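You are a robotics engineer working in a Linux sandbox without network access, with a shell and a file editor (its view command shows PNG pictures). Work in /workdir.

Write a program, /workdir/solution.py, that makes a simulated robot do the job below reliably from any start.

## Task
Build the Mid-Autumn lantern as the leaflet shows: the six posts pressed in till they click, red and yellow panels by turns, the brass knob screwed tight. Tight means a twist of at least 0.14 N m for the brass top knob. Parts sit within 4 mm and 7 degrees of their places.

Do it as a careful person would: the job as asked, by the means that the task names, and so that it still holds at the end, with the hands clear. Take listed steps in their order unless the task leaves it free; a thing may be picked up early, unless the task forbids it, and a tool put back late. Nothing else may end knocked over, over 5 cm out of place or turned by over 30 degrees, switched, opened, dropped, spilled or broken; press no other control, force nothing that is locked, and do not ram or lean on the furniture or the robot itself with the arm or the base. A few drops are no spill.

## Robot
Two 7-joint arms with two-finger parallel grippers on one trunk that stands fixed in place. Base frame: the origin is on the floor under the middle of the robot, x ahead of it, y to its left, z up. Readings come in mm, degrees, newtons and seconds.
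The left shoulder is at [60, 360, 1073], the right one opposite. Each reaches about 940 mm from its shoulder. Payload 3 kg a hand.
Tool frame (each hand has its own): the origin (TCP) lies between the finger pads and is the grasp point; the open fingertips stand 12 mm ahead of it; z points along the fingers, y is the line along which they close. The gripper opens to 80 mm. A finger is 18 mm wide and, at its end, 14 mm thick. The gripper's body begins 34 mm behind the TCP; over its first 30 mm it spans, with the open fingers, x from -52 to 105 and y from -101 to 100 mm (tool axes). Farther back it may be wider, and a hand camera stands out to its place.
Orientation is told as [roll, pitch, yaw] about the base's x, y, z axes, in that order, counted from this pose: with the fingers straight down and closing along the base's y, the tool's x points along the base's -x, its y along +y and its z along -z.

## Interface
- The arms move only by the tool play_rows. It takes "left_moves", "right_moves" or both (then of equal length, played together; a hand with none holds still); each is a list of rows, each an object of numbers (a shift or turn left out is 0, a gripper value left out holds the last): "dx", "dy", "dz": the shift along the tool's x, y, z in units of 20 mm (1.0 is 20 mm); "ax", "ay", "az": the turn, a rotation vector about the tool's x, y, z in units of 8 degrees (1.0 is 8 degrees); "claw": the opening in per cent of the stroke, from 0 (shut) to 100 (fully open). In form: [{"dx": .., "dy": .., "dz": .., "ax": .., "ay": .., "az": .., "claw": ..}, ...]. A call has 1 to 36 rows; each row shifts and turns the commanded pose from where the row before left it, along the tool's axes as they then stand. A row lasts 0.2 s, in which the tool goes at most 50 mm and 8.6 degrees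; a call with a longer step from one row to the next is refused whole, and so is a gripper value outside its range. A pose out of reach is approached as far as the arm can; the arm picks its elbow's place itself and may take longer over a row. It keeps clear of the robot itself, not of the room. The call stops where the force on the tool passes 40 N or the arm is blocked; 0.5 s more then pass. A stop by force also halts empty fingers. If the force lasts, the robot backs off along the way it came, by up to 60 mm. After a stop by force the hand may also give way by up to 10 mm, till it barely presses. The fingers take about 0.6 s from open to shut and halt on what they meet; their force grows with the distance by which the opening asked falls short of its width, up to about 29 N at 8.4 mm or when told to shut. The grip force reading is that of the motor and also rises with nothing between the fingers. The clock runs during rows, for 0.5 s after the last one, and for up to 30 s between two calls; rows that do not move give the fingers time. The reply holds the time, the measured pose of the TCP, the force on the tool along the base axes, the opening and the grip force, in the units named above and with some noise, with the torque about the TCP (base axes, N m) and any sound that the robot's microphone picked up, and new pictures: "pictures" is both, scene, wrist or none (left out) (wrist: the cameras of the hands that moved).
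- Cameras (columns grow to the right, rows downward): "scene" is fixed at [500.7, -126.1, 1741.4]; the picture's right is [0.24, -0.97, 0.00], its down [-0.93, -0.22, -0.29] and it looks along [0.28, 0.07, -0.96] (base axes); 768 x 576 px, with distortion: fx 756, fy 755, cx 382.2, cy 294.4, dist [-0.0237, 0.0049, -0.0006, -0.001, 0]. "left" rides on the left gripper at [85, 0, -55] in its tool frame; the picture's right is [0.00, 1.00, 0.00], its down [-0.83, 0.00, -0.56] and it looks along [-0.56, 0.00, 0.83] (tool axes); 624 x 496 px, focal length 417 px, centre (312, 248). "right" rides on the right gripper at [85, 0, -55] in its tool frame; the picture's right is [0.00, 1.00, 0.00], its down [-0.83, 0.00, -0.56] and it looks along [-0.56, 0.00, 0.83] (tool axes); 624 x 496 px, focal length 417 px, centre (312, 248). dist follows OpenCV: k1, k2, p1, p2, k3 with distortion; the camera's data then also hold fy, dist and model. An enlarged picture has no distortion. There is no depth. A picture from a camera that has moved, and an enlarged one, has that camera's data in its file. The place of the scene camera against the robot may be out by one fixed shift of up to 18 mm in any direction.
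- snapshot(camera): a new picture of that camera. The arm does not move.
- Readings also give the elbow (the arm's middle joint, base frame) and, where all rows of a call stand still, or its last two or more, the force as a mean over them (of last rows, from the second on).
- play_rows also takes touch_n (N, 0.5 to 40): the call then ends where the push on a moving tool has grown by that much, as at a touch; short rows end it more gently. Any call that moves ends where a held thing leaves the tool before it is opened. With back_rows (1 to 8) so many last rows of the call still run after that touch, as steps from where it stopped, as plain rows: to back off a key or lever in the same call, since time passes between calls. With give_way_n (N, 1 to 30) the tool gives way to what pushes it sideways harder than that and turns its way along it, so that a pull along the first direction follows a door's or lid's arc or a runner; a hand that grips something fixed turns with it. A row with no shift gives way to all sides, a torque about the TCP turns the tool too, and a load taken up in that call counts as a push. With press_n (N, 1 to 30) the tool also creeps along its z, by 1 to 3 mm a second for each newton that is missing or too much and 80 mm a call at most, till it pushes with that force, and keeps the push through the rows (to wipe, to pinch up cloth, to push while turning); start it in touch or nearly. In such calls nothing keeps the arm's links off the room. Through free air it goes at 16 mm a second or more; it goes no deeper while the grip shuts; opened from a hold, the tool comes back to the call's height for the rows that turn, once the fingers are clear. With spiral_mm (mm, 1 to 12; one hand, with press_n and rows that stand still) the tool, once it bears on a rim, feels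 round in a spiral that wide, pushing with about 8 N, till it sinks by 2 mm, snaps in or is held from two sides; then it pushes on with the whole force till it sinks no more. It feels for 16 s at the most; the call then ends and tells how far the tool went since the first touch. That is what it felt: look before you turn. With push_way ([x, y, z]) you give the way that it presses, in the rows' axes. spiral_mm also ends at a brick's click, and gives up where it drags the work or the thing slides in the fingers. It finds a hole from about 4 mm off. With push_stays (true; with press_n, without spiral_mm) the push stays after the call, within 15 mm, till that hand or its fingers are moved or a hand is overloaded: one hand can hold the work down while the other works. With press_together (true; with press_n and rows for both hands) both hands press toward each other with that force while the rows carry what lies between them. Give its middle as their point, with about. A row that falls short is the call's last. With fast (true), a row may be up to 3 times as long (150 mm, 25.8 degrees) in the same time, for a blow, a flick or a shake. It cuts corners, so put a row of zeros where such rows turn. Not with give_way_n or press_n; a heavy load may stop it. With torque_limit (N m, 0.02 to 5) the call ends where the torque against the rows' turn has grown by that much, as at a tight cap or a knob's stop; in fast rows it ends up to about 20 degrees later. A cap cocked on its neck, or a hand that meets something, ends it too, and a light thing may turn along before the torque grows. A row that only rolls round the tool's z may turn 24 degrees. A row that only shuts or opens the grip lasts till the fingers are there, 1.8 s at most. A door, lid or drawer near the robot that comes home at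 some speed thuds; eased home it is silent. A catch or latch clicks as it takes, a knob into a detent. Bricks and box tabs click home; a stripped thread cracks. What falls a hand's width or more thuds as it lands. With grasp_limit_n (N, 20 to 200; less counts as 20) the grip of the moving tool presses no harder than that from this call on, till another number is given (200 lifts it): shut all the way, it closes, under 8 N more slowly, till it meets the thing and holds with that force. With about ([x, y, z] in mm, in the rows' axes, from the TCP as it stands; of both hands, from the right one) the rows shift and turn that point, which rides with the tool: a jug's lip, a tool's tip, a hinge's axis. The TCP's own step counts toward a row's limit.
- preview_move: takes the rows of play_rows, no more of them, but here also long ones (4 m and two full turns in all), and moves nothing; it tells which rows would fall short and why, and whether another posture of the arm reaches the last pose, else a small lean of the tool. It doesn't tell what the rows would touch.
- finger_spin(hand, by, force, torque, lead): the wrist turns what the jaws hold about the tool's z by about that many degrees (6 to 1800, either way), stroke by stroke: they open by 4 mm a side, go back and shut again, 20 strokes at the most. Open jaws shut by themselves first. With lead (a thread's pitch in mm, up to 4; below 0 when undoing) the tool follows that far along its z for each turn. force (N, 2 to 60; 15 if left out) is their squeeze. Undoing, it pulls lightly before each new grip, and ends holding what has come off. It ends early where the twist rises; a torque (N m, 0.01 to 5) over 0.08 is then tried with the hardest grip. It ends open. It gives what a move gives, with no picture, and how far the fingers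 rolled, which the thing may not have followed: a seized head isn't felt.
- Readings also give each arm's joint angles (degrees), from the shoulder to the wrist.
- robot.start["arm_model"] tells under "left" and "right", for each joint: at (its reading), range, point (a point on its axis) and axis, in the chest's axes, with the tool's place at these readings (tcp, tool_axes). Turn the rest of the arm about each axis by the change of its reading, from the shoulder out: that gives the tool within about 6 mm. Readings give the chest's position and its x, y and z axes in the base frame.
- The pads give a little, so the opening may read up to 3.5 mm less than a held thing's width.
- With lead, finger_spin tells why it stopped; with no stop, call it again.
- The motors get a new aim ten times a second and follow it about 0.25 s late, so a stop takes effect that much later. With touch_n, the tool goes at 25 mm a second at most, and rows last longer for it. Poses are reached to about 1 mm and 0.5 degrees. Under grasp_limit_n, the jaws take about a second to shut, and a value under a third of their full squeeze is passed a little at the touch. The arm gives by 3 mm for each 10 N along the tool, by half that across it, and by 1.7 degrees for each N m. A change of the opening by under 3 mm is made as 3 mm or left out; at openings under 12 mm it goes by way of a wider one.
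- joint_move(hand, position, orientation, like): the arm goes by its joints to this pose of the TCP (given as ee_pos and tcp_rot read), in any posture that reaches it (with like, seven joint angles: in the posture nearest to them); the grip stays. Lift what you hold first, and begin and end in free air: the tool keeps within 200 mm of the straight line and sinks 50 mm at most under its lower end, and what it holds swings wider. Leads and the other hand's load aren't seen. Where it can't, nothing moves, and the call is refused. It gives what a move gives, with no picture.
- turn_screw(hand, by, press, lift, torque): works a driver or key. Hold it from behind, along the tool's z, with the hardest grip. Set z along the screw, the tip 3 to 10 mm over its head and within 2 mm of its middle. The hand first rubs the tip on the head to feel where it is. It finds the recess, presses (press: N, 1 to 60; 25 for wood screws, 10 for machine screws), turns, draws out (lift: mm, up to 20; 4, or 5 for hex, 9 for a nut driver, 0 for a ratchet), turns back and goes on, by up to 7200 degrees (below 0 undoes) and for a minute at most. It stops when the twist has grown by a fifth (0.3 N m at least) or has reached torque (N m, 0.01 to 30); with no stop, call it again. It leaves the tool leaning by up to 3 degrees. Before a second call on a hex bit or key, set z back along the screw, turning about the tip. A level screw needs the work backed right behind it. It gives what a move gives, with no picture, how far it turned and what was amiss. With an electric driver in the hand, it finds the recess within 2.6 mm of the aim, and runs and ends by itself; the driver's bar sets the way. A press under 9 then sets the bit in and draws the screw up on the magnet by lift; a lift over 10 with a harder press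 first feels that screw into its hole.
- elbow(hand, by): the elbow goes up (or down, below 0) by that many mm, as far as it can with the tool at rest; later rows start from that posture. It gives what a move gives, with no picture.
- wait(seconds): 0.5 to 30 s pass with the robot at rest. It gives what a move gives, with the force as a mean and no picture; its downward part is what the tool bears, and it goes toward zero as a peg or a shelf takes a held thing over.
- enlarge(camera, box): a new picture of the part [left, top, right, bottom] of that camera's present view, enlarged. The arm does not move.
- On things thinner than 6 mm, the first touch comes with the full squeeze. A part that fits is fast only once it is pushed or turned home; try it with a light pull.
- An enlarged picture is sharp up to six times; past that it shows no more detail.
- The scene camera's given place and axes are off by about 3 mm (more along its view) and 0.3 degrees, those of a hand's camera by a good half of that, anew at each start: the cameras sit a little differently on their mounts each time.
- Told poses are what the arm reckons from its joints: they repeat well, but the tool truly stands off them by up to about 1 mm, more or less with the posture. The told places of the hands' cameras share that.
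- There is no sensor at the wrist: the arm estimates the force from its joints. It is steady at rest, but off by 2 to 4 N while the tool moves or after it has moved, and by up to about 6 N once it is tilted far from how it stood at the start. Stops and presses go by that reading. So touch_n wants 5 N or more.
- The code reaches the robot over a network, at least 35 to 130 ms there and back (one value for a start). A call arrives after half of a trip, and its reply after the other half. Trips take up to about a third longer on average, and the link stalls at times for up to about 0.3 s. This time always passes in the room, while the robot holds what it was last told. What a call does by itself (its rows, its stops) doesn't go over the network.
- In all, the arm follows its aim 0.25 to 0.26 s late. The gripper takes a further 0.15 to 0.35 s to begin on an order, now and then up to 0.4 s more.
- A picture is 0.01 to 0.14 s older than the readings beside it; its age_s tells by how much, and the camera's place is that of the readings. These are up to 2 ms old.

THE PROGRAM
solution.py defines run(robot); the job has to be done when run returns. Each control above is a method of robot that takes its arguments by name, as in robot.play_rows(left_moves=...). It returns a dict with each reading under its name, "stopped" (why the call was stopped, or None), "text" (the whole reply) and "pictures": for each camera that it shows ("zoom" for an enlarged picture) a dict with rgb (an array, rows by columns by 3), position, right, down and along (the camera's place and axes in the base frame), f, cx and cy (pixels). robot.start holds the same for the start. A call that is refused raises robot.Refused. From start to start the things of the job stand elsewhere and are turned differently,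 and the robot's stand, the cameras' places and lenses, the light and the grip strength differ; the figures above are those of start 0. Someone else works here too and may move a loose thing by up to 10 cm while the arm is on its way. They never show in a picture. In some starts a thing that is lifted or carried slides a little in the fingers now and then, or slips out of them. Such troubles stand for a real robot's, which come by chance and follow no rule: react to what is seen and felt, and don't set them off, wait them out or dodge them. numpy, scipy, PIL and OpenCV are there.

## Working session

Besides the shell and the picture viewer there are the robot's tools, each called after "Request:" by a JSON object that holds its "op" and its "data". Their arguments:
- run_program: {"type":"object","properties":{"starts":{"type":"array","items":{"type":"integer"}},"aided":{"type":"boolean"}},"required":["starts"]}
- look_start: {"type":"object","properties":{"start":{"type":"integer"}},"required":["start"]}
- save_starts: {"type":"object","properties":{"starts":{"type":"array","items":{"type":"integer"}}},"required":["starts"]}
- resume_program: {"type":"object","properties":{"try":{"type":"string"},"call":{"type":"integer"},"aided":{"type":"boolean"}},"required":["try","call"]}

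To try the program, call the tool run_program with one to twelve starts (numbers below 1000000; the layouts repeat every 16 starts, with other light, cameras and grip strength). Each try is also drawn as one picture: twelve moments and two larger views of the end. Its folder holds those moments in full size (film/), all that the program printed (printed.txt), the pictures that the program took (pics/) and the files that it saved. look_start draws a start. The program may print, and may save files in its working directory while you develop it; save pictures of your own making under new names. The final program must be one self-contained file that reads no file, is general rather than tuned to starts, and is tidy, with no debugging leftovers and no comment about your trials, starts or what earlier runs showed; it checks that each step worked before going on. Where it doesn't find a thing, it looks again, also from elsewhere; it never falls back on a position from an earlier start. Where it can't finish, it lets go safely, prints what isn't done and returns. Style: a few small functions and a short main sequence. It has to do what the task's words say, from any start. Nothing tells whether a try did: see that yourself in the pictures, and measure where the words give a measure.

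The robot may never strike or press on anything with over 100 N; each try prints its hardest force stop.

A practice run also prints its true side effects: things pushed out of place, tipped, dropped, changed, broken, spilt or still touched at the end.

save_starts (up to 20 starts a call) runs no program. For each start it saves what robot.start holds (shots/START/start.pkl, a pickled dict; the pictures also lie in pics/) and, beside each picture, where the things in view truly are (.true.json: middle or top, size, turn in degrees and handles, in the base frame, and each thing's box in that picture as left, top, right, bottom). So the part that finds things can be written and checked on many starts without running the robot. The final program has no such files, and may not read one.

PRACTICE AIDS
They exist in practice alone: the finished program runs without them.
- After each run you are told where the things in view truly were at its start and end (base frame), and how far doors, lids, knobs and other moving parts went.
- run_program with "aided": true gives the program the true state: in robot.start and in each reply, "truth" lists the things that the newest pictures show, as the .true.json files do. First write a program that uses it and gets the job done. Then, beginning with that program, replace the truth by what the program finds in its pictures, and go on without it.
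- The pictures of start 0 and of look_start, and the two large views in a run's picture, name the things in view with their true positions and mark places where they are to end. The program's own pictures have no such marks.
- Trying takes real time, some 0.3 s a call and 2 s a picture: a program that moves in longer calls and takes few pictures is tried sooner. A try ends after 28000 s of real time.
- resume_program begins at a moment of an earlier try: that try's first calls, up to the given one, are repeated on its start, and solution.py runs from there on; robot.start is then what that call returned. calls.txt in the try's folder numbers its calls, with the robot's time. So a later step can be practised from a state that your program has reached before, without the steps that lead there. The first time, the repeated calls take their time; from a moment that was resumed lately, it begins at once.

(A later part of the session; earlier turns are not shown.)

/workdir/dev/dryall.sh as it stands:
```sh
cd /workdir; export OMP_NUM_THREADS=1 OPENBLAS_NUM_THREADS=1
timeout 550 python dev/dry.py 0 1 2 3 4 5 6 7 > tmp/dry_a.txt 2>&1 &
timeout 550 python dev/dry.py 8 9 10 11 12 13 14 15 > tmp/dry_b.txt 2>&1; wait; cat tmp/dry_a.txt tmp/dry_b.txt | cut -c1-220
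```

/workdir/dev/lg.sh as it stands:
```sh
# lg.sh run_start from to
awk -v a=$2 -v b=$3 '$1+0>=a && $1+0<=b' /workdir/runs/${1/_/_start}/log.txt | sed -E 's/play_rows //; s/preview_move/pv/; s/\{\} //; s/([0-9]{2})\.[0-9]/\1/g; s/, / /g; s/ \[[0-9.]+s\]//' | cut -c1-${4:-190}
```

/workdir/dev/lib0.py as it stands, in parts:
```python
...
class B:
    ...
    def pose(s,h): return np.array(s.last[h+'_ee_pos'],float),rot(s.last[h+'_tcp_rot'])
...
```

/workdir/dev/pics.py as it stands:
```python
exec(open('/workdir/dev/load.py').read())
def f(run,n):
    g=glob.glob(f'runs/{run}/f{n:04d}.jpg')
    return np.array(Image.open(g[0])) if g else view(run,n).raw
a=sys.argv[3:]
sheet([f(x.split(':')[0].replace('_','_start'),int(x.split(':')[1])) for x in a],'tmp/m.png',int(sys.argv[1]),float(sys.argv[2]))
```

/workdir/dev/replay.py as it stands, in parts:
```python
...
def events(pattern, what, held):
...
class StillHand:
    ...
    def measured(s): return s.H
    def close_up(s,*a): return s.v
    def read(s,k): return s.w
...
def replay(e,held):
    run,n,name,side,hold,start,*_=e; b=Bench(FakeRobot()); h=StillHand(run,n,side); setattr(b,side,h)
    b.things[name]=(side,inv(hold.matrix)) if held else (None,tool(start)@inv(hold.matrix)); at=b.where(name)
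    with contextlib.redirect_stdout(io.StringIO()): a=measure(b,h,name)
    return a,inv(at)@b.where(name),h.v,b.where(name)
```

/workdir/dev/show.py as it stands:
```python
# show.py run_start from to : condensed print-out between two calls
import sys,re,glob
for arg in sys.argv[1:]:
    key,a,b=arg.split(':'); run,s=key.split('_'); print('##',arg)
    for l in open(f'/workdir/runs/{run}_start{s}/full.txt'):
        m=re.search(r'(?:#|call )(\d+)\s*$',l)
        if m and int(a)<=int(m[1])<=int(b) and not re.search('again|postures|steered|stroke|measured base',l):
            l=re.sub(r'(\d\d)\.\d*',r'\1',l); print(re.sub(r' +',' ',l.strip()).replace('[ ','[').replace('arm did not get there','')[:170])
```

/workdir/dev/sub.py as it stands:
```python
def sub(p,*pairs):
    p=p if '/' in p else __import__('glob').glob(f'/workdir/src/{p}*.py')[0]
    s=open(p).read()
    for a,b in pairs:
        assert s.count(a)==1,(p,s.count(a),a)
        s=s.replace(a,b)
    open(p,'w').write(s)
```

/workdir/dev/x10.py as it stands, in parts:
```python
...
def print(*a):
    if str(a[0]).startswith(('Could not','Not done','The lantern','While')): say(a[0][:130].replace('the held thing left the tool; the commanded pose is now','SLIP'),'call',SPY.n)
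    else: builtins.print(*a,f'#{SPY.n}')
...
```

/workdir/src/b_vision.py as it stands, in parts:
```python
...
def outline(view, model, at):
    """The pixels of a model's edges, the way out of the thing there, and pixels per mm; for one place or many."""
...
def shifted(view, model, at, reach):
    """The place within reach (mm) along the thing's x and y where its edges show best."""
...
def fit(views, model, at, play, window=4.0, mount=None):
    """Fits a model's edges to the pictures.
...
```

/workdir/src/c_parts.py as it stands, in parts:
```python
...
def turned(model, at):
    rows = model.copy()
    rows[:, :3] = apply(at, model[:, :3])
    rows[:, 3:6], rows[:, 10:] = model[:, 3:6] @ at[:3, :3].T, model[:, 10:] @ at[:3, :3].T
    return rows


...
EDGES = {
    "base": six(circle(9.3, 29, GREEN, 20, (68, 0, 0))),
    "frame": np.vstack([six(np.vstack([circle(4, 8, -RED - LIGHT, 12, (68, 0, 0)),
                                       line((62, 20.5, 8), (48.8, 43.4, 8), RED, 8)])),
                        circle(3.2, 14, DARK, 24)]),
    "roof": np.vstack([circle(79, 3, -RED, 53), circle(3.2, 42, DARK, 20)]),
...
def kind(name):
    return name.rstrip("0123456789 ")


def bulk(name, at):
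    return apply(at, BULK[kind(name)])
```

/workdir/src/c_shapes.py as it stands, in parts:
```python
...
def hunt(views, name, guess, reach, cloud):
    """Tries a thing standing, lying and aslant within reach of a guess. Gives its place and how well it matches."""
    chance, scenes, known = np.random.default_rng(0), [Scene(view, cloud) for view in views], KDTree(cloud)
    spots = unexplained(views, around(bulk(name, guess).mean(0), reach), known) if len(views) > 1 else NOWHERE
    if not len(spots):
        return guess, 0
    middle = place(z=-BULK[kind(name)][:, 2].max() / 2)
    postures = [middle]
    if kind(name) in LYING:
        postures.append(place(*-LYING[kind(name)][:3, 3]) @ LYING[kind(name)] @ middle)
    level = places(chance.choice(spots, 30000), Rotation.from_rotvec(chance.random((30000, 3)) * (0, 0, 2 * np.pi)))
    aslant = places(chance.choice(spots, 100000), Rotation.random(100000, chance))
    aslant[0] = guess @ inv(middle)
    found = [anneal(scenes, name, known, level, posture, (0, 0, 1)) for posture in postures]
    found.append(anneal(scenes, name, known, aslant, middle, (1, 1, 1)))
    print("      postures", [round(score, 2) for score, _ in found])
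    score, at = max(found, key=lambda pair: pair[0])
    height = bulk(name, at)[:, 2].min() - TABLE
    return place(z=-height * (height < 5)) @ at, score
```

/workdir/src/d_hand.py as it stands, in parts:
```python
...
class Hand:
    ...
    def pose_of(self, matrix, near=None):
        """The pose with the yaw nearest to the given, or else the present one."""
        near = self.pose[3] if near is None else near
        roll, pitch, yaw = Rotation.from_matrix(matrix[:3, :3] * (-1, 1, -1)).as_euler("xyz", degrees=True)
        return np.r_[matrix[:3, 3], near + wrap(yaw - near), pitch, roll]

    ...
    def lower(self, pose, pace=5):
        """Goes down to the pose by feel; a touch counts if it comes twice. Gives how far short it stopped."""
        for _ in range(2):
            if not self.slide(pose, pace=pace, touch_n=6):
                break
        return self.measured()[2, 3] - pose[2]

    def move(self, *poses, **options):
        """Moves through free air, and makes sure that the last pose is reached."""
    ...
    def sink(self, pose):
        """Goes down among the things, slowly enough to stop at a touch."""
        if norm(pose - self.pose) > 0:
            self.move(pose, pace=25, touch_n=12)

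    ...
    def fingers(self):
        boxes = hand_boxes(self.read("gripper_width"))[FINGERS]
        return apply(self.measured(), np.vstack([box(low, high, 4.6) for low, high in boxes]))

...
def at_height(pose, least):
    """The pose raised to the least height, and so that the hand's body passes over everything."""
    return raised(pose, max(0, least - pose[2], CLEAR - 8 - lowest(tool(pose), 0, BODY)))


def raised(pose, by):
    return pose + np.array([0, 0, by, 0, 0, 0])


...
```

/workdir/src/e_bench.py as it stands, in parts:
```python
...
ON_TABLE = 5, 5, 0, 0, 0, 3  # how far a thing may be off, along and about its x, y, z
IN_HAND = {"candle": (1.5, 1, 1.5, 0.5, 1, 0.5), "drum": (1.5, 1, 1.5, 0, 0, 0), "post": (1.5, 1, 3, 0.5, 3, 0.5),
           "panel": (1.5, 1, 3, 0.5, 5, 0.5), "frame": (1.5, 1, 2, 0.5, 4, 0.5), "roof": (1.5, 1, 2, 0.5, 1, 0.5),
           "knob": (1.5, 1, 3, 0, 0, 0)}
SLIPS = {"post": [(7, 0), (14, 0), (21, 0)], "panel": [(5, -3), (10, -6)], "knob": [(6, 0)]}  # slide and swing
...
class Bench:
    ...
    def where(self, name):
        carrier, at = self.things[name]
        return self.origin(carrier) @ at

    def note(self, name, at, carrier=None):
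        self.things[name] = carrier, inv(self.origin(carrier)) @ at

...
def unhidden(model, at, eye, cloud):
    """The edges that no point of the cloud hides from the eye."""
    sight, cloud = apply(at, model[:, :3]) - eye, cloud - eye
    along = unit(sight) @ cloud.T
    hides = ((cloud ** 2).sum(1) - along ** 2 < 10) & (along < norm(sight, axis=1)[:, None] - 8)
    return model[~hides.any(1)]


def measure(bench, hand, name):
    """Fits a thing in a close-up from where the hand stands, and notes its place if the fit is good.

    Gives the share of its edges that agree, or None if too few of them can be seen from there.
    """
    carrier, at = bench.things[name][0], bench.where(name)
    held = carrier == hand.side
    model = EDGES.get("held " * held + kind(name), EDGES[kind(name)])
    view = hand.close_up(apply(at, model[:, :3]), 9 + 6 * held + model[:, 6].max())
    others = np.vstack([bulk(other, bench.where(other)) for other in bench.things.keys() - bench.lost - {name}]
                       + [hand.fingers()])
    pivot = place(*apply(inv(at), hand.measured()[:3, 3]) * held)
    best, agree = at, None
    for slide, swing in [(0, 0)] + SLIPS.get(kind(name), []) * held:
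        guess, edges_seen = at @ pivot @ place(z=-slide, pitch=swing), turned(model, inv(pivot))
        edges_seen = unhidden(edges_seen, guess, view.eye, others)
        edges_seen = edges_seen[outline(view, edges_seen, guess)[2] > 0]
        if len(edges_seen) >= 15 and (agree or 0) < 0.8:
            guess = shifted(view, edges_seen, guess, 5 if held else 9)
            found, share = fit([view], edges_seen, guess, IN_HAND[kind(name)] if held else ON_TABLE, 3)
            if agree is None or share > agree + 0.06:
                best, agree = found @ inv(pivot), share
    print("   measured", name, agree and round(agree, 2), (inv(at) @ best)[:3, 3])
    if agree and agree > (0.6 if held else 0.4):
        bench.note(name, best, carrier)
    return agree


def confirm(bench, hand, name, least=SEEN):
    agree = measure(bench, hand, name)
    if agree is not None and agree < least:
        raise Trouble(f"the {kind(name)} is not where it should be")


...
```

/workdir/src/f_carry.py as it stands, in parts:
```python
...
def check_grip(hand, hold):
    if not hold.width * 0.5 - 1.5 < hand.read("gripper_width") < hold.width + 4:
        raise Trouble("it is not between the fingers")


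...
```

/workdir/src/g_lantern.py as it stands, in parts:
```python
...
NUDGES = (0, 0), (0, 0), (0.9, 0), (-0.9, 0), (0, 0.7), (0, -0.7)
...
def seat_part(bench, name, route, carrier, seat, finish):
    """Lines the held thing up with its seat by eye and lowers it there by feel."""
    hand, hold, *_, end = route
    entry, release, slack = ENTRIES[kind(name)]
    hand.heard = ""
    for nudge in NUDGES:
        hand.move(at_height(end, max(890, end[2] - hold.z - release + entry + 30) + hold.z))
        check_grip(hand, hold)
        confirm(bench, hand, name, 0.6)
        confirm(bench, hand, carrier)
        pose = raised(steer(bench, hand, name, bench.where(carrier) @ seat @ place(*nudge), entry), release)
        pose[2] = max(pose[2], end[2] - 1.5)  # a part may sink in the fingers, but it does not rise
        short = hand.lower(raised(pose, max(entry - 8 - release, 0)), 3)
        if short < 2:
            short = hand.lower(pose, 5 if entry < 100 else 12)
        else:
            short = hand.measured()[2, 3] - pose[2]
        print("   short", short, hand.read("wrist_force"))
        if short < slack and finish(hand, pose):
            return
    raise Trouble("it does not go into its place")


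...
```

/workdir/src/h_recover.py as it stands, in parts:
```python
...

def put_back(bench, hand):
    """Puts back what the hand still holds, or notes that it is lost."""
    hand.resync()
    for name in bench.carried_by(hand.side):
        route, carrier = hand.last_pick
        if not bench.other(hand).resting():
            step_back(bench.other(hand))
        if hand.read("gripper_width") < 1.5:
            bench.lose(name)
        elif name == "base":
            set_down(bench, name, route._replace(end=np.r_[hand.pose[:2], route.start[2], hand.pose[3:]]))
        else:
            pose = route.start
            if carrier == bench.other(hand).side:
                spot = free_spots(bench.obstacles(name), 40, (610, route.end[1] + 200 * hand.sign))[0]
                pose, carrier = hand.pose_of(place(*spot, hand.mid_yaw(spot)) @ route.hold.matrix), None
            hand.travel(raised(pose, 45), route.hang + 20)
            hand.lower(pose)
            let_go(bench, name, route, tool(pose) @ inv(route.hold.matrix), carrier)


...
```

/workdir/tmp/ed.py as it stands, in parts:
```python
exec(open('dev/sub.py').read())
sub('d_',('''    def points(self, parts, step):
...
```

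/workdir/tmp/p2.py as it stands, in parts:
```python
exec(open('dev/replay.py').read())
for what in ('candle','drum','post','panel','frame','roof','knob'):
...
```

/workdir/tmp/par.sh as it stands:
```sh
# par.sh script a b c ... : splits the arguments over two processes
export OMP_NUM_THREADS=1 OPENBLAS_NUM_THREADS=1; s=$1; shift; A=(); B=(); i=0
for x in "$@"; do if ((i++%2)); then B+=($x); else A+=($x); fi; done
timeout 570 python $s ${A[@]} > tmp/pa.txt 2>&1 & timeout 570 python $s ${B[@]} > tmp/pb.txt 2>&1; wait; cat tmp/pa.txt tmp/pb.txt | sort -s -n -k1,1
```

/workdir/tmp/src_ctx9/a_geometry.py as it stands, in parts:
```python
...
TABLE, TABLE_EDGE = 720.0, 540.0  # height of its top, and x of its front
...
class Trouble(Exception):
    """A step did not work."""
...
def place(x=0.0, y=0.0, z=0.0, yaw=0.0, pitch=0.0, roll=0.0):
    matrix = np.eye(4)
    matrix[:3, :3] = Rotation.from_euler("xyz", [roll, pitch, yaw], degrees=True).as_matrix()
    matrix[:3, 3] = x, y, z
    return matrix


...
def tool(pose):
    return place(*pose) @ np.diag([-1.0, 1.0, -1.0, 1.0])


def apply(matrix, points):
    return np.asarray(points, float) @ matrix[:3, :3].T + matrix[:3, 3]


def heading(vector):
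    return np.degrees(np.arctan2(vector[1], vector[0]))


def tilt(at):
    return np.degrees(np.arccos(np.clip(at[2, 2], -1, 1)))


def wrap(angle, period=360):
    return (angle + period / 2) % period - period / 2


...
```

```bash
cd /workdir && grep -E "measured (base|rod) 0" runs/049*/full.txt runs/043*/full.txt | sed -E 's/runs.//; s/_start/_/; s/.full.txt://; s/[][]/ /g; s/ +/ /g' | awk '$4<0.7 || $5*$5+$6*$6>9 {printf "%s:%s %s %s (%.1f %.1f); ", $1,substr($8,2),$3,$4,$5,$6}'; python dev/pics.py 4 0.75 049_93:311 043_90:306 049_93:489 049_103:252 049_101:541 049_101:226 049_103:295 049_100:417
```

```text
049_100:240 base 0.62 (-0.1 1.9); 049_100:252 base 0.59 (0.4 -1.1); 049_102:36 base 0.98 (1.3 -4.2); 049_103:252 base 0.11 (-2.0 1.0); 049_93:592 base 0.67 (0.2 -0.1); 049_95:138 base 0.46 (-1.1 -2.8); 049_95:148 base 0.29 (-2.7 -4.5); 049_95:184 base 0.69 (1.2 1.4); 049_95:197 base 0.46 (0.6 -0.1); 049_95:225 base 0.56 (-0.9 -0.9); 049_95:266 base 0.62 (-1.4 -0.1); 049_95:280 base 0.67 (-0.3 0.2); 049_96:35 base 0.96 (2.2 -2.6); 049_96:766 base 0.64 (-0.1 0.1); 049_96:776 base 0.62 (-0.6 -0.1); 049_97:169 base 0.29 (-9.5 6.8); 049_97:213 base 0.67 (-1.2 -0.3); 049_98:84 base 0.66 (-0.1 0.8); 049_98:197 base 0.62 (0.3 0.8); 049_98:210 base 0.56 (-1.0 -0.4); 049_98:274 base 0.68 (0.1 -0.1); 049_99:247 base 0.68 (0.1 0.3); 043_81:208 base 0.68 (-0.3 0.3); 043_82:193 base 0.61 (0.3 -0.5); 043_83:250 base 0.67 (-0.9 -0.3); 043_84:237 base 0.68 (-0.8 0.3); 043_86:37 base 0.72 (0.6 3.7); 043_86:47 base 0.48 (-0.6 -0.1); 043_86:71 base 0.44 (0.3 -0.3); 043_87:240 base 0.67 (-0.8 0.5); 043_87:253 base 0.58 (-0.0 0.3); 043_90:981 rod 0.28 (-3.4 0.4); 043_90:1088 rod 0.48 (6.8 0.6); 043_90:1100 rod 0.59 (-2.7 -0.1); 043_90:1165 rod 0.79 (-4.4 0.1); 
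```

View /workdir/tmp/m.png

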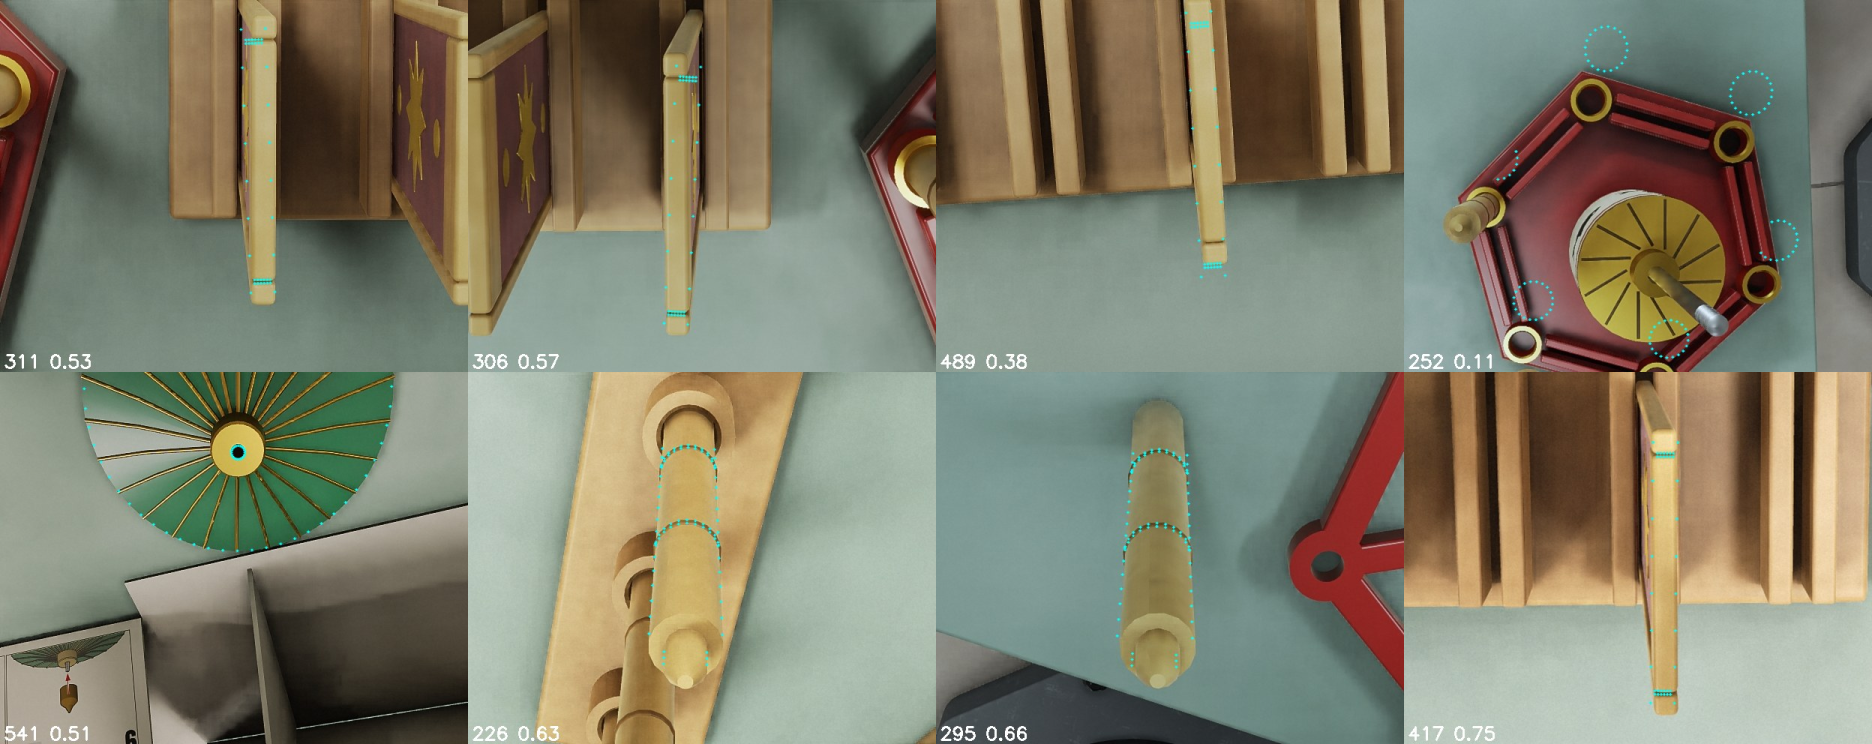

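```bash
cd /workdir && python dev/show.py 049_103:170:300 | cut -c1-170; bash dev/lg.sh 049_103 228 250 170; python dev/pics.py 3 0.9 049_103:$(ls runs/049_start103/v02[12]*.pkl | tail -1 | sed 's/.*v0//;s/.pkl//') 049_103:$(ls runs/049_start103/v020*.pkl | tail -1 | sed 's/.*v0//;s/.pkl//') 049_103:$(ls runs/049_start103/v026*.pkl | tail -1 | sed 's/.*v0//;s/.pkl//')
```

```text
## 049_103:170:300
measured post 0 0.94 [-0.31 -0.08 0. ] #170
== 7 press in post 2 call 170 t 370 #170
plan post 1 right [0 111 0 -12 12 14 0 0] [6.5, 9.9] [842 -389 843 29 -12 -0. ] [685 -58 848 8.15 -12 -0. ] #172
measured post 1 0.98 [-0.78 0.36 0. ] #174
picked post 1 12 [-1.02 0.37 -1.73] #178
Could not press in post 2: the right : stopped in row 11 (right hand): the held thing left the tool; the comm call 180
hunted post 1 0.68 [716 -172 743] tilt 74 #211
located post 1 0.68 [716 -171 743] tilt 74 heading 130 #227
plan post 1 right [-3.92 30 0. -75 12 14 0. 0. ] [5.3, 7.6] [737 -198 737 126 -1.28 -10 ] [680 57 1024 90 -33 0. ] #229
picked post 1 10 [-0.55 -0.42 0.16] #234
plan post 1 left [0 111 0 22 12 14 0 0] [9.1, 8.3] [681 114 1082 -90 -19 0. ] [685 -58 848 83 22 0. ] #237
picked post 1 11 [-0.54 -1.4 -0.49] #242
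measured post 1 0.93 [-0.37 0.41 0.42] #251
Could not press in post 2: the base is not where it should be. call 252
located post 1 0.65 [613 188 784] tilt 0 heading 0 #291
plan post 1 left [0 111 0 0 12 14 0 0] [11, 10] [613 188 831 -159 0. 0. ] [690 -35 848 -21 0. 0. ] #293
measured post 1 0.66 [-0.37 -0.19 0. ] #295
picked post 1 12 [0.23 -0.99 -1.4 ] #299
228 r pv 5 every row is in reach
229 r pv 5 every row is in reach
230 r 9 t494 [732 -203 954] [-10 -1.3 127] F[0.1 -0.1 -1.1] w80 g0.1 q[34 29 -25 99 25 46 -130]  
231 r 3 t496 [732 -203 954] [-10 -1.3 127] F[0.1 -0.1 -1.0] w26 g0.1 q[34 29 -25 99 25 46 -130]  
232 r 10 {'touch_n': 12} t504 [732 -202 769] [-10 -1.3 127] F[0.4 -0.3 -0.9] w26 g0.1 q[28 48 -16 97 35 30 -138]  
233 r 4 {'touch_n': 6} t507 [737 -199 737] [-10 -1.3 127] F[0.7 0.2 -1.2] w26 g0.1 q[27 53 -15 93 36 28 -138]  
234 r 3 t508 [737 -199 737] [-10 -1.3 127] F[0.6 -0.2 -0.7] w10 g23 q[27 53 -15 93 36 28 -138]  
235 r 4 t510 [733 -202 762] [-10 -1.3 127] F[1.1 0.0 -1.7] w10 g22 q[27 49 -15 96 35 29 -138]  
236 r 16 t513 [680 56 1025] [0.0 -33 89] F[1.5 1.2 -1.4] w10 g23 q[41 31 -16 86 47 54 -86]  
237 l pv 5 every row is in reach
238 l 16 t518 [681 114 1142] [0.2 -19 -90] F[-0.5 0.5 -0.6] w80 g0.1 q[14 15 2.7 89 19 69 -79]  
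239 l 3 t520 [681 114 1142] [0.2 -19 -90] F[-0.5 0.6 -0.5] w36 g0.0 q[14 15 2.7 89 19 69 -79]  
240 l 4 {'touch_n': 12} t522 [681 114 1114] [0.2 -19 -90] F[-1.3 -0.6 -0.8] w36 g0.2 q[14 16 2.9 92 19 65 -80]  
241 l 4 {'touch_n': 6} t524 [682 114 1082] [0.2 -19 -90] F[-0.9 -0.4 0.0] w36 g0.1 q[14 17 3.2 96 20 61 -81]  
242 l 3 t526 [682 114 1082] [0.2 -19 -90] F[-1.6 -0.2 0.2] w11 g22 q[14 17 3.2 95 20 61 -81]  
243 r 3 t528 [681 56 1025] [0.1 -33 89] F[0.8 1.7 -1.2] w35 g0.0 q[41 31 -16 86 47 54 -86]  
244 r 8 t530 [640 -96 1075] [0.0 -33 89] F[1.6 0.6 -4.1] w35 g0.1 q[38 11 -22 108 43 58 -95]  
245 r 20 t534 [479 -450 1080] [0.0 0.0 -0.1] F[0.2 1.1 -0.5] w35 g0.1 q[27 -26 -36 138 -17 63 1.8]  
246 r joint_move 0 {'hand': 'right' 'position': [480 -450 1080] 'orientation': [0 0 0] 'like': [0 -20 0 140 0 60 0]} t536 [480 -449 1080] [0.2 0.0 -0.1] F[-2.1 0.5 -0.4] 
247 l 4 t537 [681 114 1107] [0.2 -19 -90] F[-2.1 0.7 -0.8] w11 g23 q[14 16 3.3 93 19 65 -80]  
248 l 31 t544 [686 -57 1053] [0.1 21 83] F[-0.1 0.4 -1.1] w11 g22 q[37 34 -11 75 29 65 100]  
249 l 3 t545 [685 -59 1056] [0.0 21 83] F[-0.5 0.8 -0.7] w11 g23 q[37 34 -11 74 29 65 100]  
250 l 4 t547 [685 -59 1001] [0.0 21 83] F[-0.4 -0.4 -0.6] w11 g23 q[37 36 -10 79 31 59 98]  
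```

View /workdir/tmp/m.png

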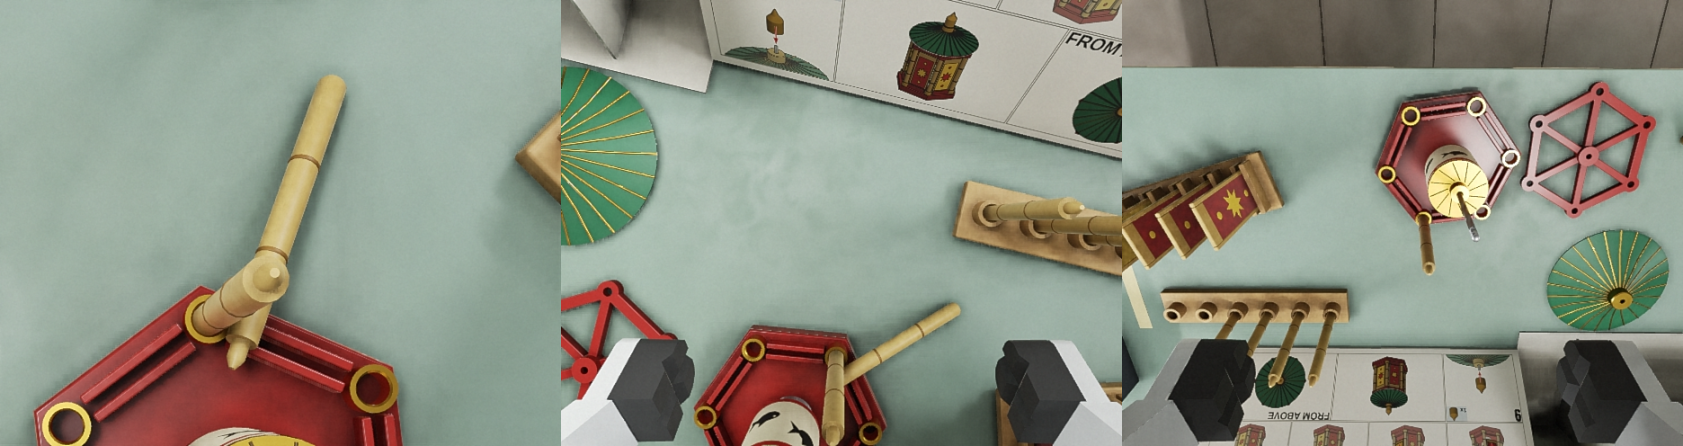

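```bash
cd /workdir && python - <<'E'
exec(open('dev/sub.py').read())
sub('e_',
('9 + 6 * held + model[:, 6].max())','15 + model[:, 6].max())'),
('''        if len(edges_seen) >= 15 and (agree or 0) < 0.8:
            guess = shifted(view, edges_seen, guess, 5 if held else 9)
            found, share = fit([view], edges_seen, guess, IN_HAND[kind(name)] if held else ON_TABLE, 3)
''','''        if len(edges_seen) >= max(15, len(model) / 4) and (agree or 0) < 0.8:
            found, share = fit([view], edges_seen, shifted(view, edges_seen, guess, reach), play, window)
'''),
('''    best, agree = at, None
''','''    reach, play, window = (5, IN_HAND[kind(name)], 3) if held else (14, ON_TABLE, 0.8 + np.ptp(model[:, 0]) / 70)
    best, agree = at, None
'''),
('''    if agree and agree > (0.6 if held else 0.4):
''','''    if agree and agree > 0.7 and "rack" in str(carrier):  # a rack is light, and creeps as it is emptied
        bench.note(carrier, place(*(best - at)[:2, 3]) @ bench.where(carrier))
    if agree and agree > (0.6 if held else 0.4):
'''))
sub('g_',
('''    hand.heard = ""
    for nudge in NUDGES:
        hand.move(at_height(end, max(890, end[2] - hold.z - release + entry + 30) + hold.z))
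        check_grip(hand, hold)
        confirm(bench, hand, name, 0.6)
''','''    hand.heard, over = "", raised(end, entry - release + 30)
    for nudge in NUDGES:
        hand.move(at_height(over, 890 + hold.z))
        check_grip(hand, hold)
        confirm(bench, hand, name, 0.6)
        if hold.pitch < 0:  # the camera looks too far ahead to see the seat from so high
            hand.sink(over)
'''))
E
cat > tmp/p3.py <<'E'
exec(open('dev/replay.py').read())
for k in map(int,sys.argv[1:]):
  what=('panel','post','candle','drum','frame','roof','knob')[k]
  for held in (False,True):
    E=[*events('049*',what,held),*events('043*',what,held)]
    R=[replay(e,held)[:2] for e in E]
    print(k,what,held,np.mean([e[6] for e in E]).round(3),np.mean([r[0] or 0 for r in R]).round(3),[(e[0][-3:],e[1],e[6],r[0] and round(r[0],2),(r[1][:2,3]-e[7][:2]).round(1).tolist()) for e,r in zip(E,R) if (r[0] or 0)<.6 or norm(r[1][:2,3]-e[7][:2])>(2.5 if held else .8)])
E
bash tmp/par.sh tmp/p3.py 0 1 2 3 4 5 6
```

```text
0 panel False 0.879 0.887 [('t93', 311, 0.52, 0.78, [-0.3, 1.0]), ('t93', 386, 0.22, 0.96, [-9.8, 9.8]), ('t93', 463, 0.48, 0.96, [-3.9, -0.4]), ('t93', 489, 0.38, 0.53, [-4.0, 1.2]), ('t96', 362, 0.32, 0.95, [6.4, 10.0]), ('t96', 444, 0.29, 0.92, [8.7, 6.1]), ('t96', 524, 0.28, 0.95, [11.0, 5.6]), ('t96', 647, 0.69, 0.69, [0.2, 7.2]), ('t89', 365, 0.65, 0.92, [-0.1, -1.0])]
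0 panel True 0.984 0.997 [('102', 495, 0.81, 1.0, [3.8, 1.6]), ('t92', 376, 0.7, 1.0, [-16.9, -0.6])]
1 post False 0.936 0.872 [('100', 339, 0.91, None, [2.2, 1.7]), ('t97', 146, 0.96, None, [-3.9, -0.9]), ('t99', 280, 0.89, None, [4.9, 2.9]), ('t82', 227, 1.0, None, [-0.0, -2.9]), ('t83', 228, 0.78, None, [4.2, 1.2]), ('t83', 286, 0.89, None, [3.2, 1.9]), ('t89', 204, 0.7, 0.6, [0.0, 0.0])]
1 post True 0.865 0.866 []
2 candle False 0.755 0.756 []
2 candle True 0.808 0.783 []
3 drum False 0.912 0.922 []
3 drum True 0.967 0.968 []
4 frame False 0.963 0.963 []
4 frame True 0.907 0.909 []
5 roof False 0.843 0.851 [('101', 541, 0.51, 0.53, [-0.0, -0.0])]
5 roof True 0.851 0.853 []
6 knob False 0.997 0.995 []
6 knob True 0.855 0.946 []
```

```bash
cd /workdir && python - <<'E'
exec(open('dev/sub.py').read())
s=open('src/e_bench.py').read()
a=s.index('def measure('); b=s.index('def confirm(')
s=s[:a]+'''def best_fit(view, model, guesses, cloud, in_hand):
    """Fits what can be seen of a model, from one guess after another. Gives its place and the share that agrees."""
    width = np.ptp(model[:, 0])
    reach, play, window = (5, in_hand, 3) if in_hand else (14, ON_TABLE, 0.8 + width / 70)
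    best, agree = guesses[0], None
    for guess in guesses:
        seen = unhidden(model, guess, view.eye, cloud)
        seen = seen[outline(view, seen, guess)[2] > 0]
        if len(seen) > 13 + width / 9 and (agree or 0) < 0.8:
            found, share = fit([view], seen, shifted(view, seen, guess, reach), play, window)
            if agree is None or share > agree + 0.06:
                best, agree = found, share
    return best, agree


def measure(bench, hand, name):
    """Fits a thing in a close-up from where the hand stands, and notes its place if the fit is good.

    Gives the share of its edges that agree, or None if too few of them can be seen from there.
    """
    carrier, at = bench.things[name][0], bench.where(name)
    held = carrier == hand.side
    model = EDGES.get("held " * held + kind(name), EDGES[kind(name)])
    view = hand.close_up(apply(at, model[:, :3]), 15 + model[:, 6].max())
    others = [bulk(other, bench.where(other)) for other in bench.things.keys() - bench.lost - {name}]
    pivot = place(*apply(inv(at), hand.measured()[:3, 3]) * held)
    guesses = [at @ pivot @ place(z=-slide, pitch=swing) for slide, swing in [(0, 0)] + SLIPS.get(kind(name), []) * held]
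    found, agree = best_fit(view, turned(model, inv(pivot)), guesses, np.vstack([hand.fingers(), *others]),
                            IN_HAND[kind(name)] if held else None)
    found = found @ inv(pivot)
    print("   measured", name, agree and round(agree, 2), (inv(at) @ found)[:3, 3])
    if agree and agree > 0.7 and "rack" in str(carrier):  # a rack is light, and creeps as it is emptied
        bench.note(carrier, place(*(found - at)[:2, 3]) @ bench.where(carrier))
    if agree and agree > (0.6 if held else 0.4):
        bench.note(name, found, carrier)
    return agree


'''+s[b:]
open('src/e_bench.py','w').write(s)
E
bash tmp/par.sh tmp/p3.py 0 1 2 3 4 5 6 | cut -c1-250; bash dev/lg.sh 049_96 703 716 200; python dev/pics.py 3 0.9 049_96:699 049_96:751 049_96:747
```

```text
0 panel False 0.879 0.887 [('t93', 311, 0.52, 0.78, [-0.3, 1.0]), ('t93', 386, 0.22, 0.96, [-9.8, 9.8]), ('t93', 463, 0.48, 0.96, [-3.9, -0.4]), ('t93', 489, 0.38, 0.53, [-4.0, 1.2]), ('t96', 362, 0.32, 0.95, [6.4, 10.0]), ('t96', 444, 0.29, 0.92, [8
0 panel True 0.984 0.997 [('102', 495, 0.81, 1.0, [3.8, 1.6]), ('t92', 376, 0.7, 1.0, [-16.9, -0.6])]
1 post False 0.936 0.909 [('t89', 204, 0.7, 0.6, [0.0, 0.0])]
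1 post True 0.865 0.866 []
2 candle False 0.755 0.756 []
2 candle True 0.808 0.783 []
3 drum False 0.912 0.922 []
3 drum True 0.967 0.968 []
4 frame False 0.963 0.963 []
4 frame True 0.907 0.909 []
5 roof False 0.843 0.851 [('101', 541, 0.51, 0.53, [-0.0, -0.0])]
5 roof True 0.851 0.853 []
6 knob False 0.997 0.995 []
6 knob True 0.855 0.946 []
703 r enlarge 0 {'camera': 'right' 'box': [239 229 399 356]} ['stopped' '3.90 times; it has an f cx and cy of its own']
704 r 3 t1412 [642 -261 954] [-3.4 30 -172] F[-0.9 -0.9 -0.8] w11 g0.1 q[-11 10 20 137 -3.0 2.0 -178]  
705 r 6 {'touch_n': 12} t1416 [642 -261 878] [-3.4 30 -172] F[-0.9 -1.7 0.3] w11 g0.0 q[0.5 21 7.1 136 -8.3 -8.1 -173]  
706 r 4 {'touch_n': 6} t1418 [642 -260 847] [-3.4 30 -172] F[-1.2 0.1 1.1] w11 g0.0 q[3.2 26 4.3 135 -8.5 -12 -172]  
707 r 3 t1419 [642 -260 846] [-3.3 30 -172] F[-1.9 0.3 1.0] w3.4 g30 q[3.5 26 4.1 135 -8.5 -12 -172]  
708 r 4 t1421 [642 -261 871] [-3.0 30 -172] F[-0.4 0.4 -2.5] w3.4 g31 q[2.2 22 5.2 136 -9.5 -9.0 -171]  
709 r 36 t1428 [646 -51 1062] [0.1 -0.2 6.2] F[0.2 0.6 -2.8] w3.4 g31 q[16 20 12 92 -4.9 67 24]  
710 r 16 t1432 [692 49 1062] [0.2 29 -70] F[0.7 0.0 -0.8] w3.4 g30 q[18 37 12 69 23 70 90]  
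711 r 4 t1433 [701 47 1049] [1.2 29 -69] F[1.6 2.4 3.0] w3.6 g31 q[17 39 12 69 23 69 88] stopped in row 3 (right hand): the force on the tool passed its limit at 43 N (the readings are from after the 
712 r 36 t1441 [638 -220 1080] [-0.1 0.4 151] F[1.5 1.0 -3.9] w3.4 g30 q[-4.5 8.0 19 107 -3.1 64 -135]  
713 r 12 t1444 [637 -259 1079] [-3.4 30 -173] F[-0.3 0.3 -2.1] w3.4 g30 q[-8.1 -4.9 18 134 8.5 20 -184]  
714 r 3 t1445 [641 -259 1082] [-3.0 30 -172] F[-0.9 -1.2 -1.7] w3.4 g31 q[-8.0 -4.4 18 133 8.6 20 -185]  
715 r 10 {'touch_n': 12} t1454 [642 -259 892] [-3.2 30 -172] F[0.7 0.5 0.1] w3.4 g31 q[0.5 19 8.2 137 -3.8 -7.2 -177]  
716 r 11 {'touch_n': 6} t1456 [643 -259 866] [-3.2 30 -172] F[0.7 -1.6 2.0] w3.4 g30 q[2.3 23 6.2 136 -4.5 -10 -176] stopped in row 7 (right hand): the force on the tool changed by as much as was aske
```

View /workdir/tmp/m.png

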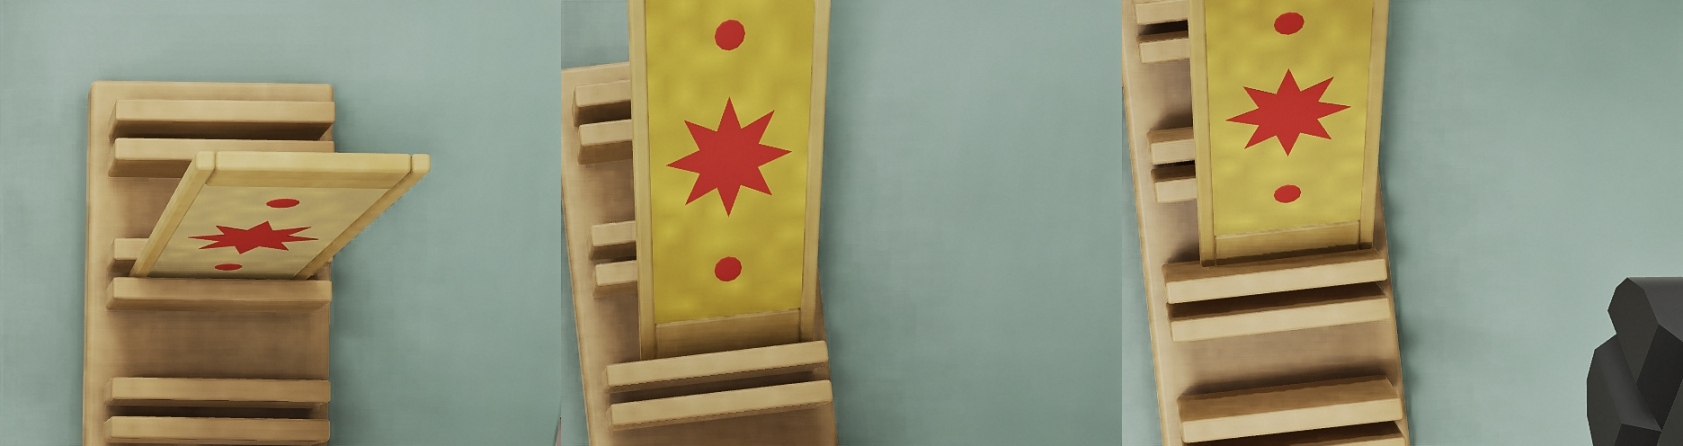

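```bash
cd /workdir && ls runs/049_start96/film; grep -E "^(6[4-9][0-9]|70[0-9]) l" runs/049_start96/log.txt | tail -2 | cut -c1-200; grep -E "^711 " runs/049_start96/calls.txt | cut -c1-600; bash dev/lg.sh 049_96 716 719 200; for r in 049_94 049_97; do grep -E "^[0-9]+ r play_rows" runs/${r/_/_start}/log.txt | grep -E " w3\.[0-9] " | sed -E 's/.*\] \[.*\] F/F/; s/ g.*//' | head -4 | tr '\n' ' '; echo; done
```

```text
00_0s.png
01_53s.png
02_111s.png
03_165s.png
04_284s.png
05_438s.png
06_667s.png
07_918s.png
08_1136s.png
09_1331s.png
10_1647s.png
11_2028s.png
666 l snapshot 0 {'camera': 'left'} ['stopped', 'taken'] [0.6s]
667 l play_rows 7 {} t1325.7 [479.9, 450.7, 1079.9] [-0.2, 0.1, -0.3] F[-1.5, 0.7, -1.6] w79.8 g0.1 q[-6.6, -20.8, -5.2, 139.2, -1.9, 61.7, -10.8]   [1.9s]
711 1433.8 s play_rows
716 r 11 {'touch_n': 6} t1456 [643 -259 866] [-3.2 30 -172] F[0.7 -1.6 2.0] w3.4 g30 q[2.3 23 6.2 136 -4.5 -10 -176] stopped in row 7 (right hand): the force on the tool changed by as much as was aske
717 r 6 {'touch_n': 6} t1457 [642 -259 866] [-3.2 30 -172] F[-1.0 -0.1 1.2] w3.4 g31 q[2.2 23 6.2 136 -4.9 -10 -176] stopped in row 2 (right hand): the force on the tool changed by as much as was aske
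718 r 6 t1459 [642 -259 866] [-3.2 30 -172] F[-0.6 -0.7 0.4] w11 g0.1 q[2.2 23 6.2 136 -4.8 -10 -176]  
719 r 5 t1460 [642 -260 955] [-3.2 30 -172] F[-1.2 0.3 0.9] w11 g0.1 q[-9.6 10 18 138 -4.4 1.4 -176]  
F[-2.4, 2.0, 1.9] w3.2 F[-1.3, 0.6, 1.0] w3.2 F[-1.0, 0.6, 1.8] w3.2 F[-0.9, 0.7, 1.3] w3.2 
F[2.6, 0.0, 1.1] w3.1 F[0.2, -0.5, -0.4] w3.1 F[0.0, -0.9, -0.4] w3.1 F[-0.4, 0.4, -1.4] w3.1 
```

```bash
cd /workdir && python - <<'E'
exec(open('dev/sub.py').read())
sub('c_shapes',
('''    height = bulk(name, at)[:, 2].min() - TABLE
''','''    if abs(wrap(tilt(at), 180)) < 5:
        at = place(*at[:3, 3], heading(at[:, 0]), roll=180 * (tilt(at) > 90))
    height = bulk(name, at)[:, 2].min() - TABLE
'''))
sub('g_',
('''    for nudge in NUDGES:
        hand.move(at_height(over, 890 + hold.z))
''','''    high = at_height(over, 890 + hold.z)
    hand.sink(high)
    for nudge in NUDGES:
'''),
('''            return
    raise Trouble("it does not go into its place")''','''            return
        hand.move(high)
    raise Trouble("it does not go into its place")'''))
sub('h_',
('''def put_back(bench, hand):''','''def feel_into(hand, pose):
    """Lowers what the hand holds to the pose; where it meets the rim of a rack's slot, tries to either side."""
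    for aside in (0, 1.5, -1.5, 3, -3, 4.5, -4.5, 0):
        goal = hand.pose_of(tool(pose) @ place(y=aside))
        hand.move(at_height(hand.pose, pose[2] + 30), raised(goal, 30))
        if hand.lower(goal) < 12:
            break


def put_back(bench, hand):'''),
('''            hand.lower(pose)
''','''            feel_into(hand, pose)
'''))
E
sed -n 20,55p src/g_lantern.py; (time bash dev/dryall.sh) 2>&1 | tail -22 | cut -c1-90
```

```text
        if hand.lower(raised(pose, entry + height), 25 if height == 18 else 3) > 3:
            break
        error = (goal - bench.where(name))[:2, 3]
        pose[:2] += error * (1 if height == 18 else 0.7)
    return pose


def seat_part(bench, name, route, carrier, seat, finish):
    """Lines the held thing up with its seat by eye and lowers it there by feel."""
    hand, hold, *_, end = route
    entry, release, slack = ENTRIES[kind(name)]
    hand.heard, over = "", raised(end, entry - release + 30)
    high = at_height(over, 890 + hold.z)
    hand.sink(high)
    for nudge in NUDGES:
        check_grip(hand, hold)
        confirm(bench, hand, name, 0.6)
        if hold.pitch < 0:  # the camera looks too far ahead to see the seat from so high
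            hand.sink(over)
        confirm(bench, hand, carrier)
        pose = raised(steer(bench, hand, name, bench.where(carrier) @ seat @ place(*nudge), entry), release)
        pose[2] = max(pose[2], end[2] - 1.5)  # a part may sink in the fingers, but it does not rise
        short = hand.lower(raised(pose, max(entry - 8 - release, 0)), 3)
        if short < 2:
            short = hand.lower(pose, 5 if entry < 100 else 12)
        else:
            short = hand.measured()[2, 3] - pose[2]
        print("   short", short, hand.read("wrist_force"))
        if short < slack and finish(hand, pose):
            return
        hand.move(high)
    raise Trouble("it does not go into its place")


def put_on(bench, name, seat, carrier, finish):
    """Takes a part and sets it at its seat on the carrier. Gives the hand that did it."""
0 base [635.  30.] caL45|drL45|frL0 knL-70 baL-35|knL-44 knL0 calls 362 17 s
1 base [635. -50.] caL45|drL45|frL0 knL-110 baL-35|knR-44 knL0 calls 368 23 s
2 base [635. -40.] caL45|drL45|frL0 knL-44 baL35|knL0 calls 356 7 s
3 base [ 635. -100.] caL45|drL45|frL0 knL90 baL35|knR-44 knL0 calls 371 42 s
4 base [635.  -0.] caL45|drL45|frL0 knL-90 baL35|knL-44 knL0 calls 366 21 s
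5 base [635. -10.] caL45|drL45|frL0 knL90 baL-20|knL-44 knL0 calls 363 31 s
6 base [ 635. -100.] caR45|drR45|frL0 knL-44 baR-20|knL0 calls 349 10 s
7 base [ 635. -100.] caL45|drL55|frL0 knL-90 baR-20|knL-44 knL0 calls 363 33 s
8 base [635.   0.] caL45|drL45|frL0 knL-70 baL-35|knL-44 knL0 calls 363 18 s
9 base [635. -40.] caL45|drL45|frL0 knL-90 baL-35|knL-44 knL0 calls 361 27 s
10 base [635. -90.] caL45|drL45|frL0 knL110 baL-35|knR-44 knL0 calls 369 33 s
11 base [ 635. -100.] caL45|drL45|frL0 knL-90 baL35|knL-44 knL0 calls 362 46 s
12 base [635.   0.] caL45|drL45|frL0 knL110 baL-20|knL-44 knL0 calls 365 14 s
13 base [635.  10.] caL45|drL45|frL0 knL90 baL35|knL-44 knL0 calls 360 16 s
14 base [ 635. -100.] caL45|drL55|frL0 knL-110 baR20|knL70 knL-44 knL0 calls 378 41 s
   15 press in post 4   clear 1.9 [ 854. -263.  843.    3.  -12.   -0.]
15 base [635. -50.] caL45|drL45|knL-44 baL-20|knL0 calls 345 6 s

real	3m21.787s
user	6m22.570s
sys	0m0.195s
```

```bash
cd /workdir && python - <<'E'
exec(open('dev/sub.py').read())
sub('h_',('hand.move(at_height(hand.pose, pose[2] + 30), raised(goal, 30))','hand.move(raised(hand.pose, pose[2] + 30 - hand.pose[2]), raised(goal, 30))'))
E
python dev/final.py; python dev/build.py dev/hooks.py src/z_main.py dev/x10.py
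```

```text
1572 lines; longest 121
1670 lines
```

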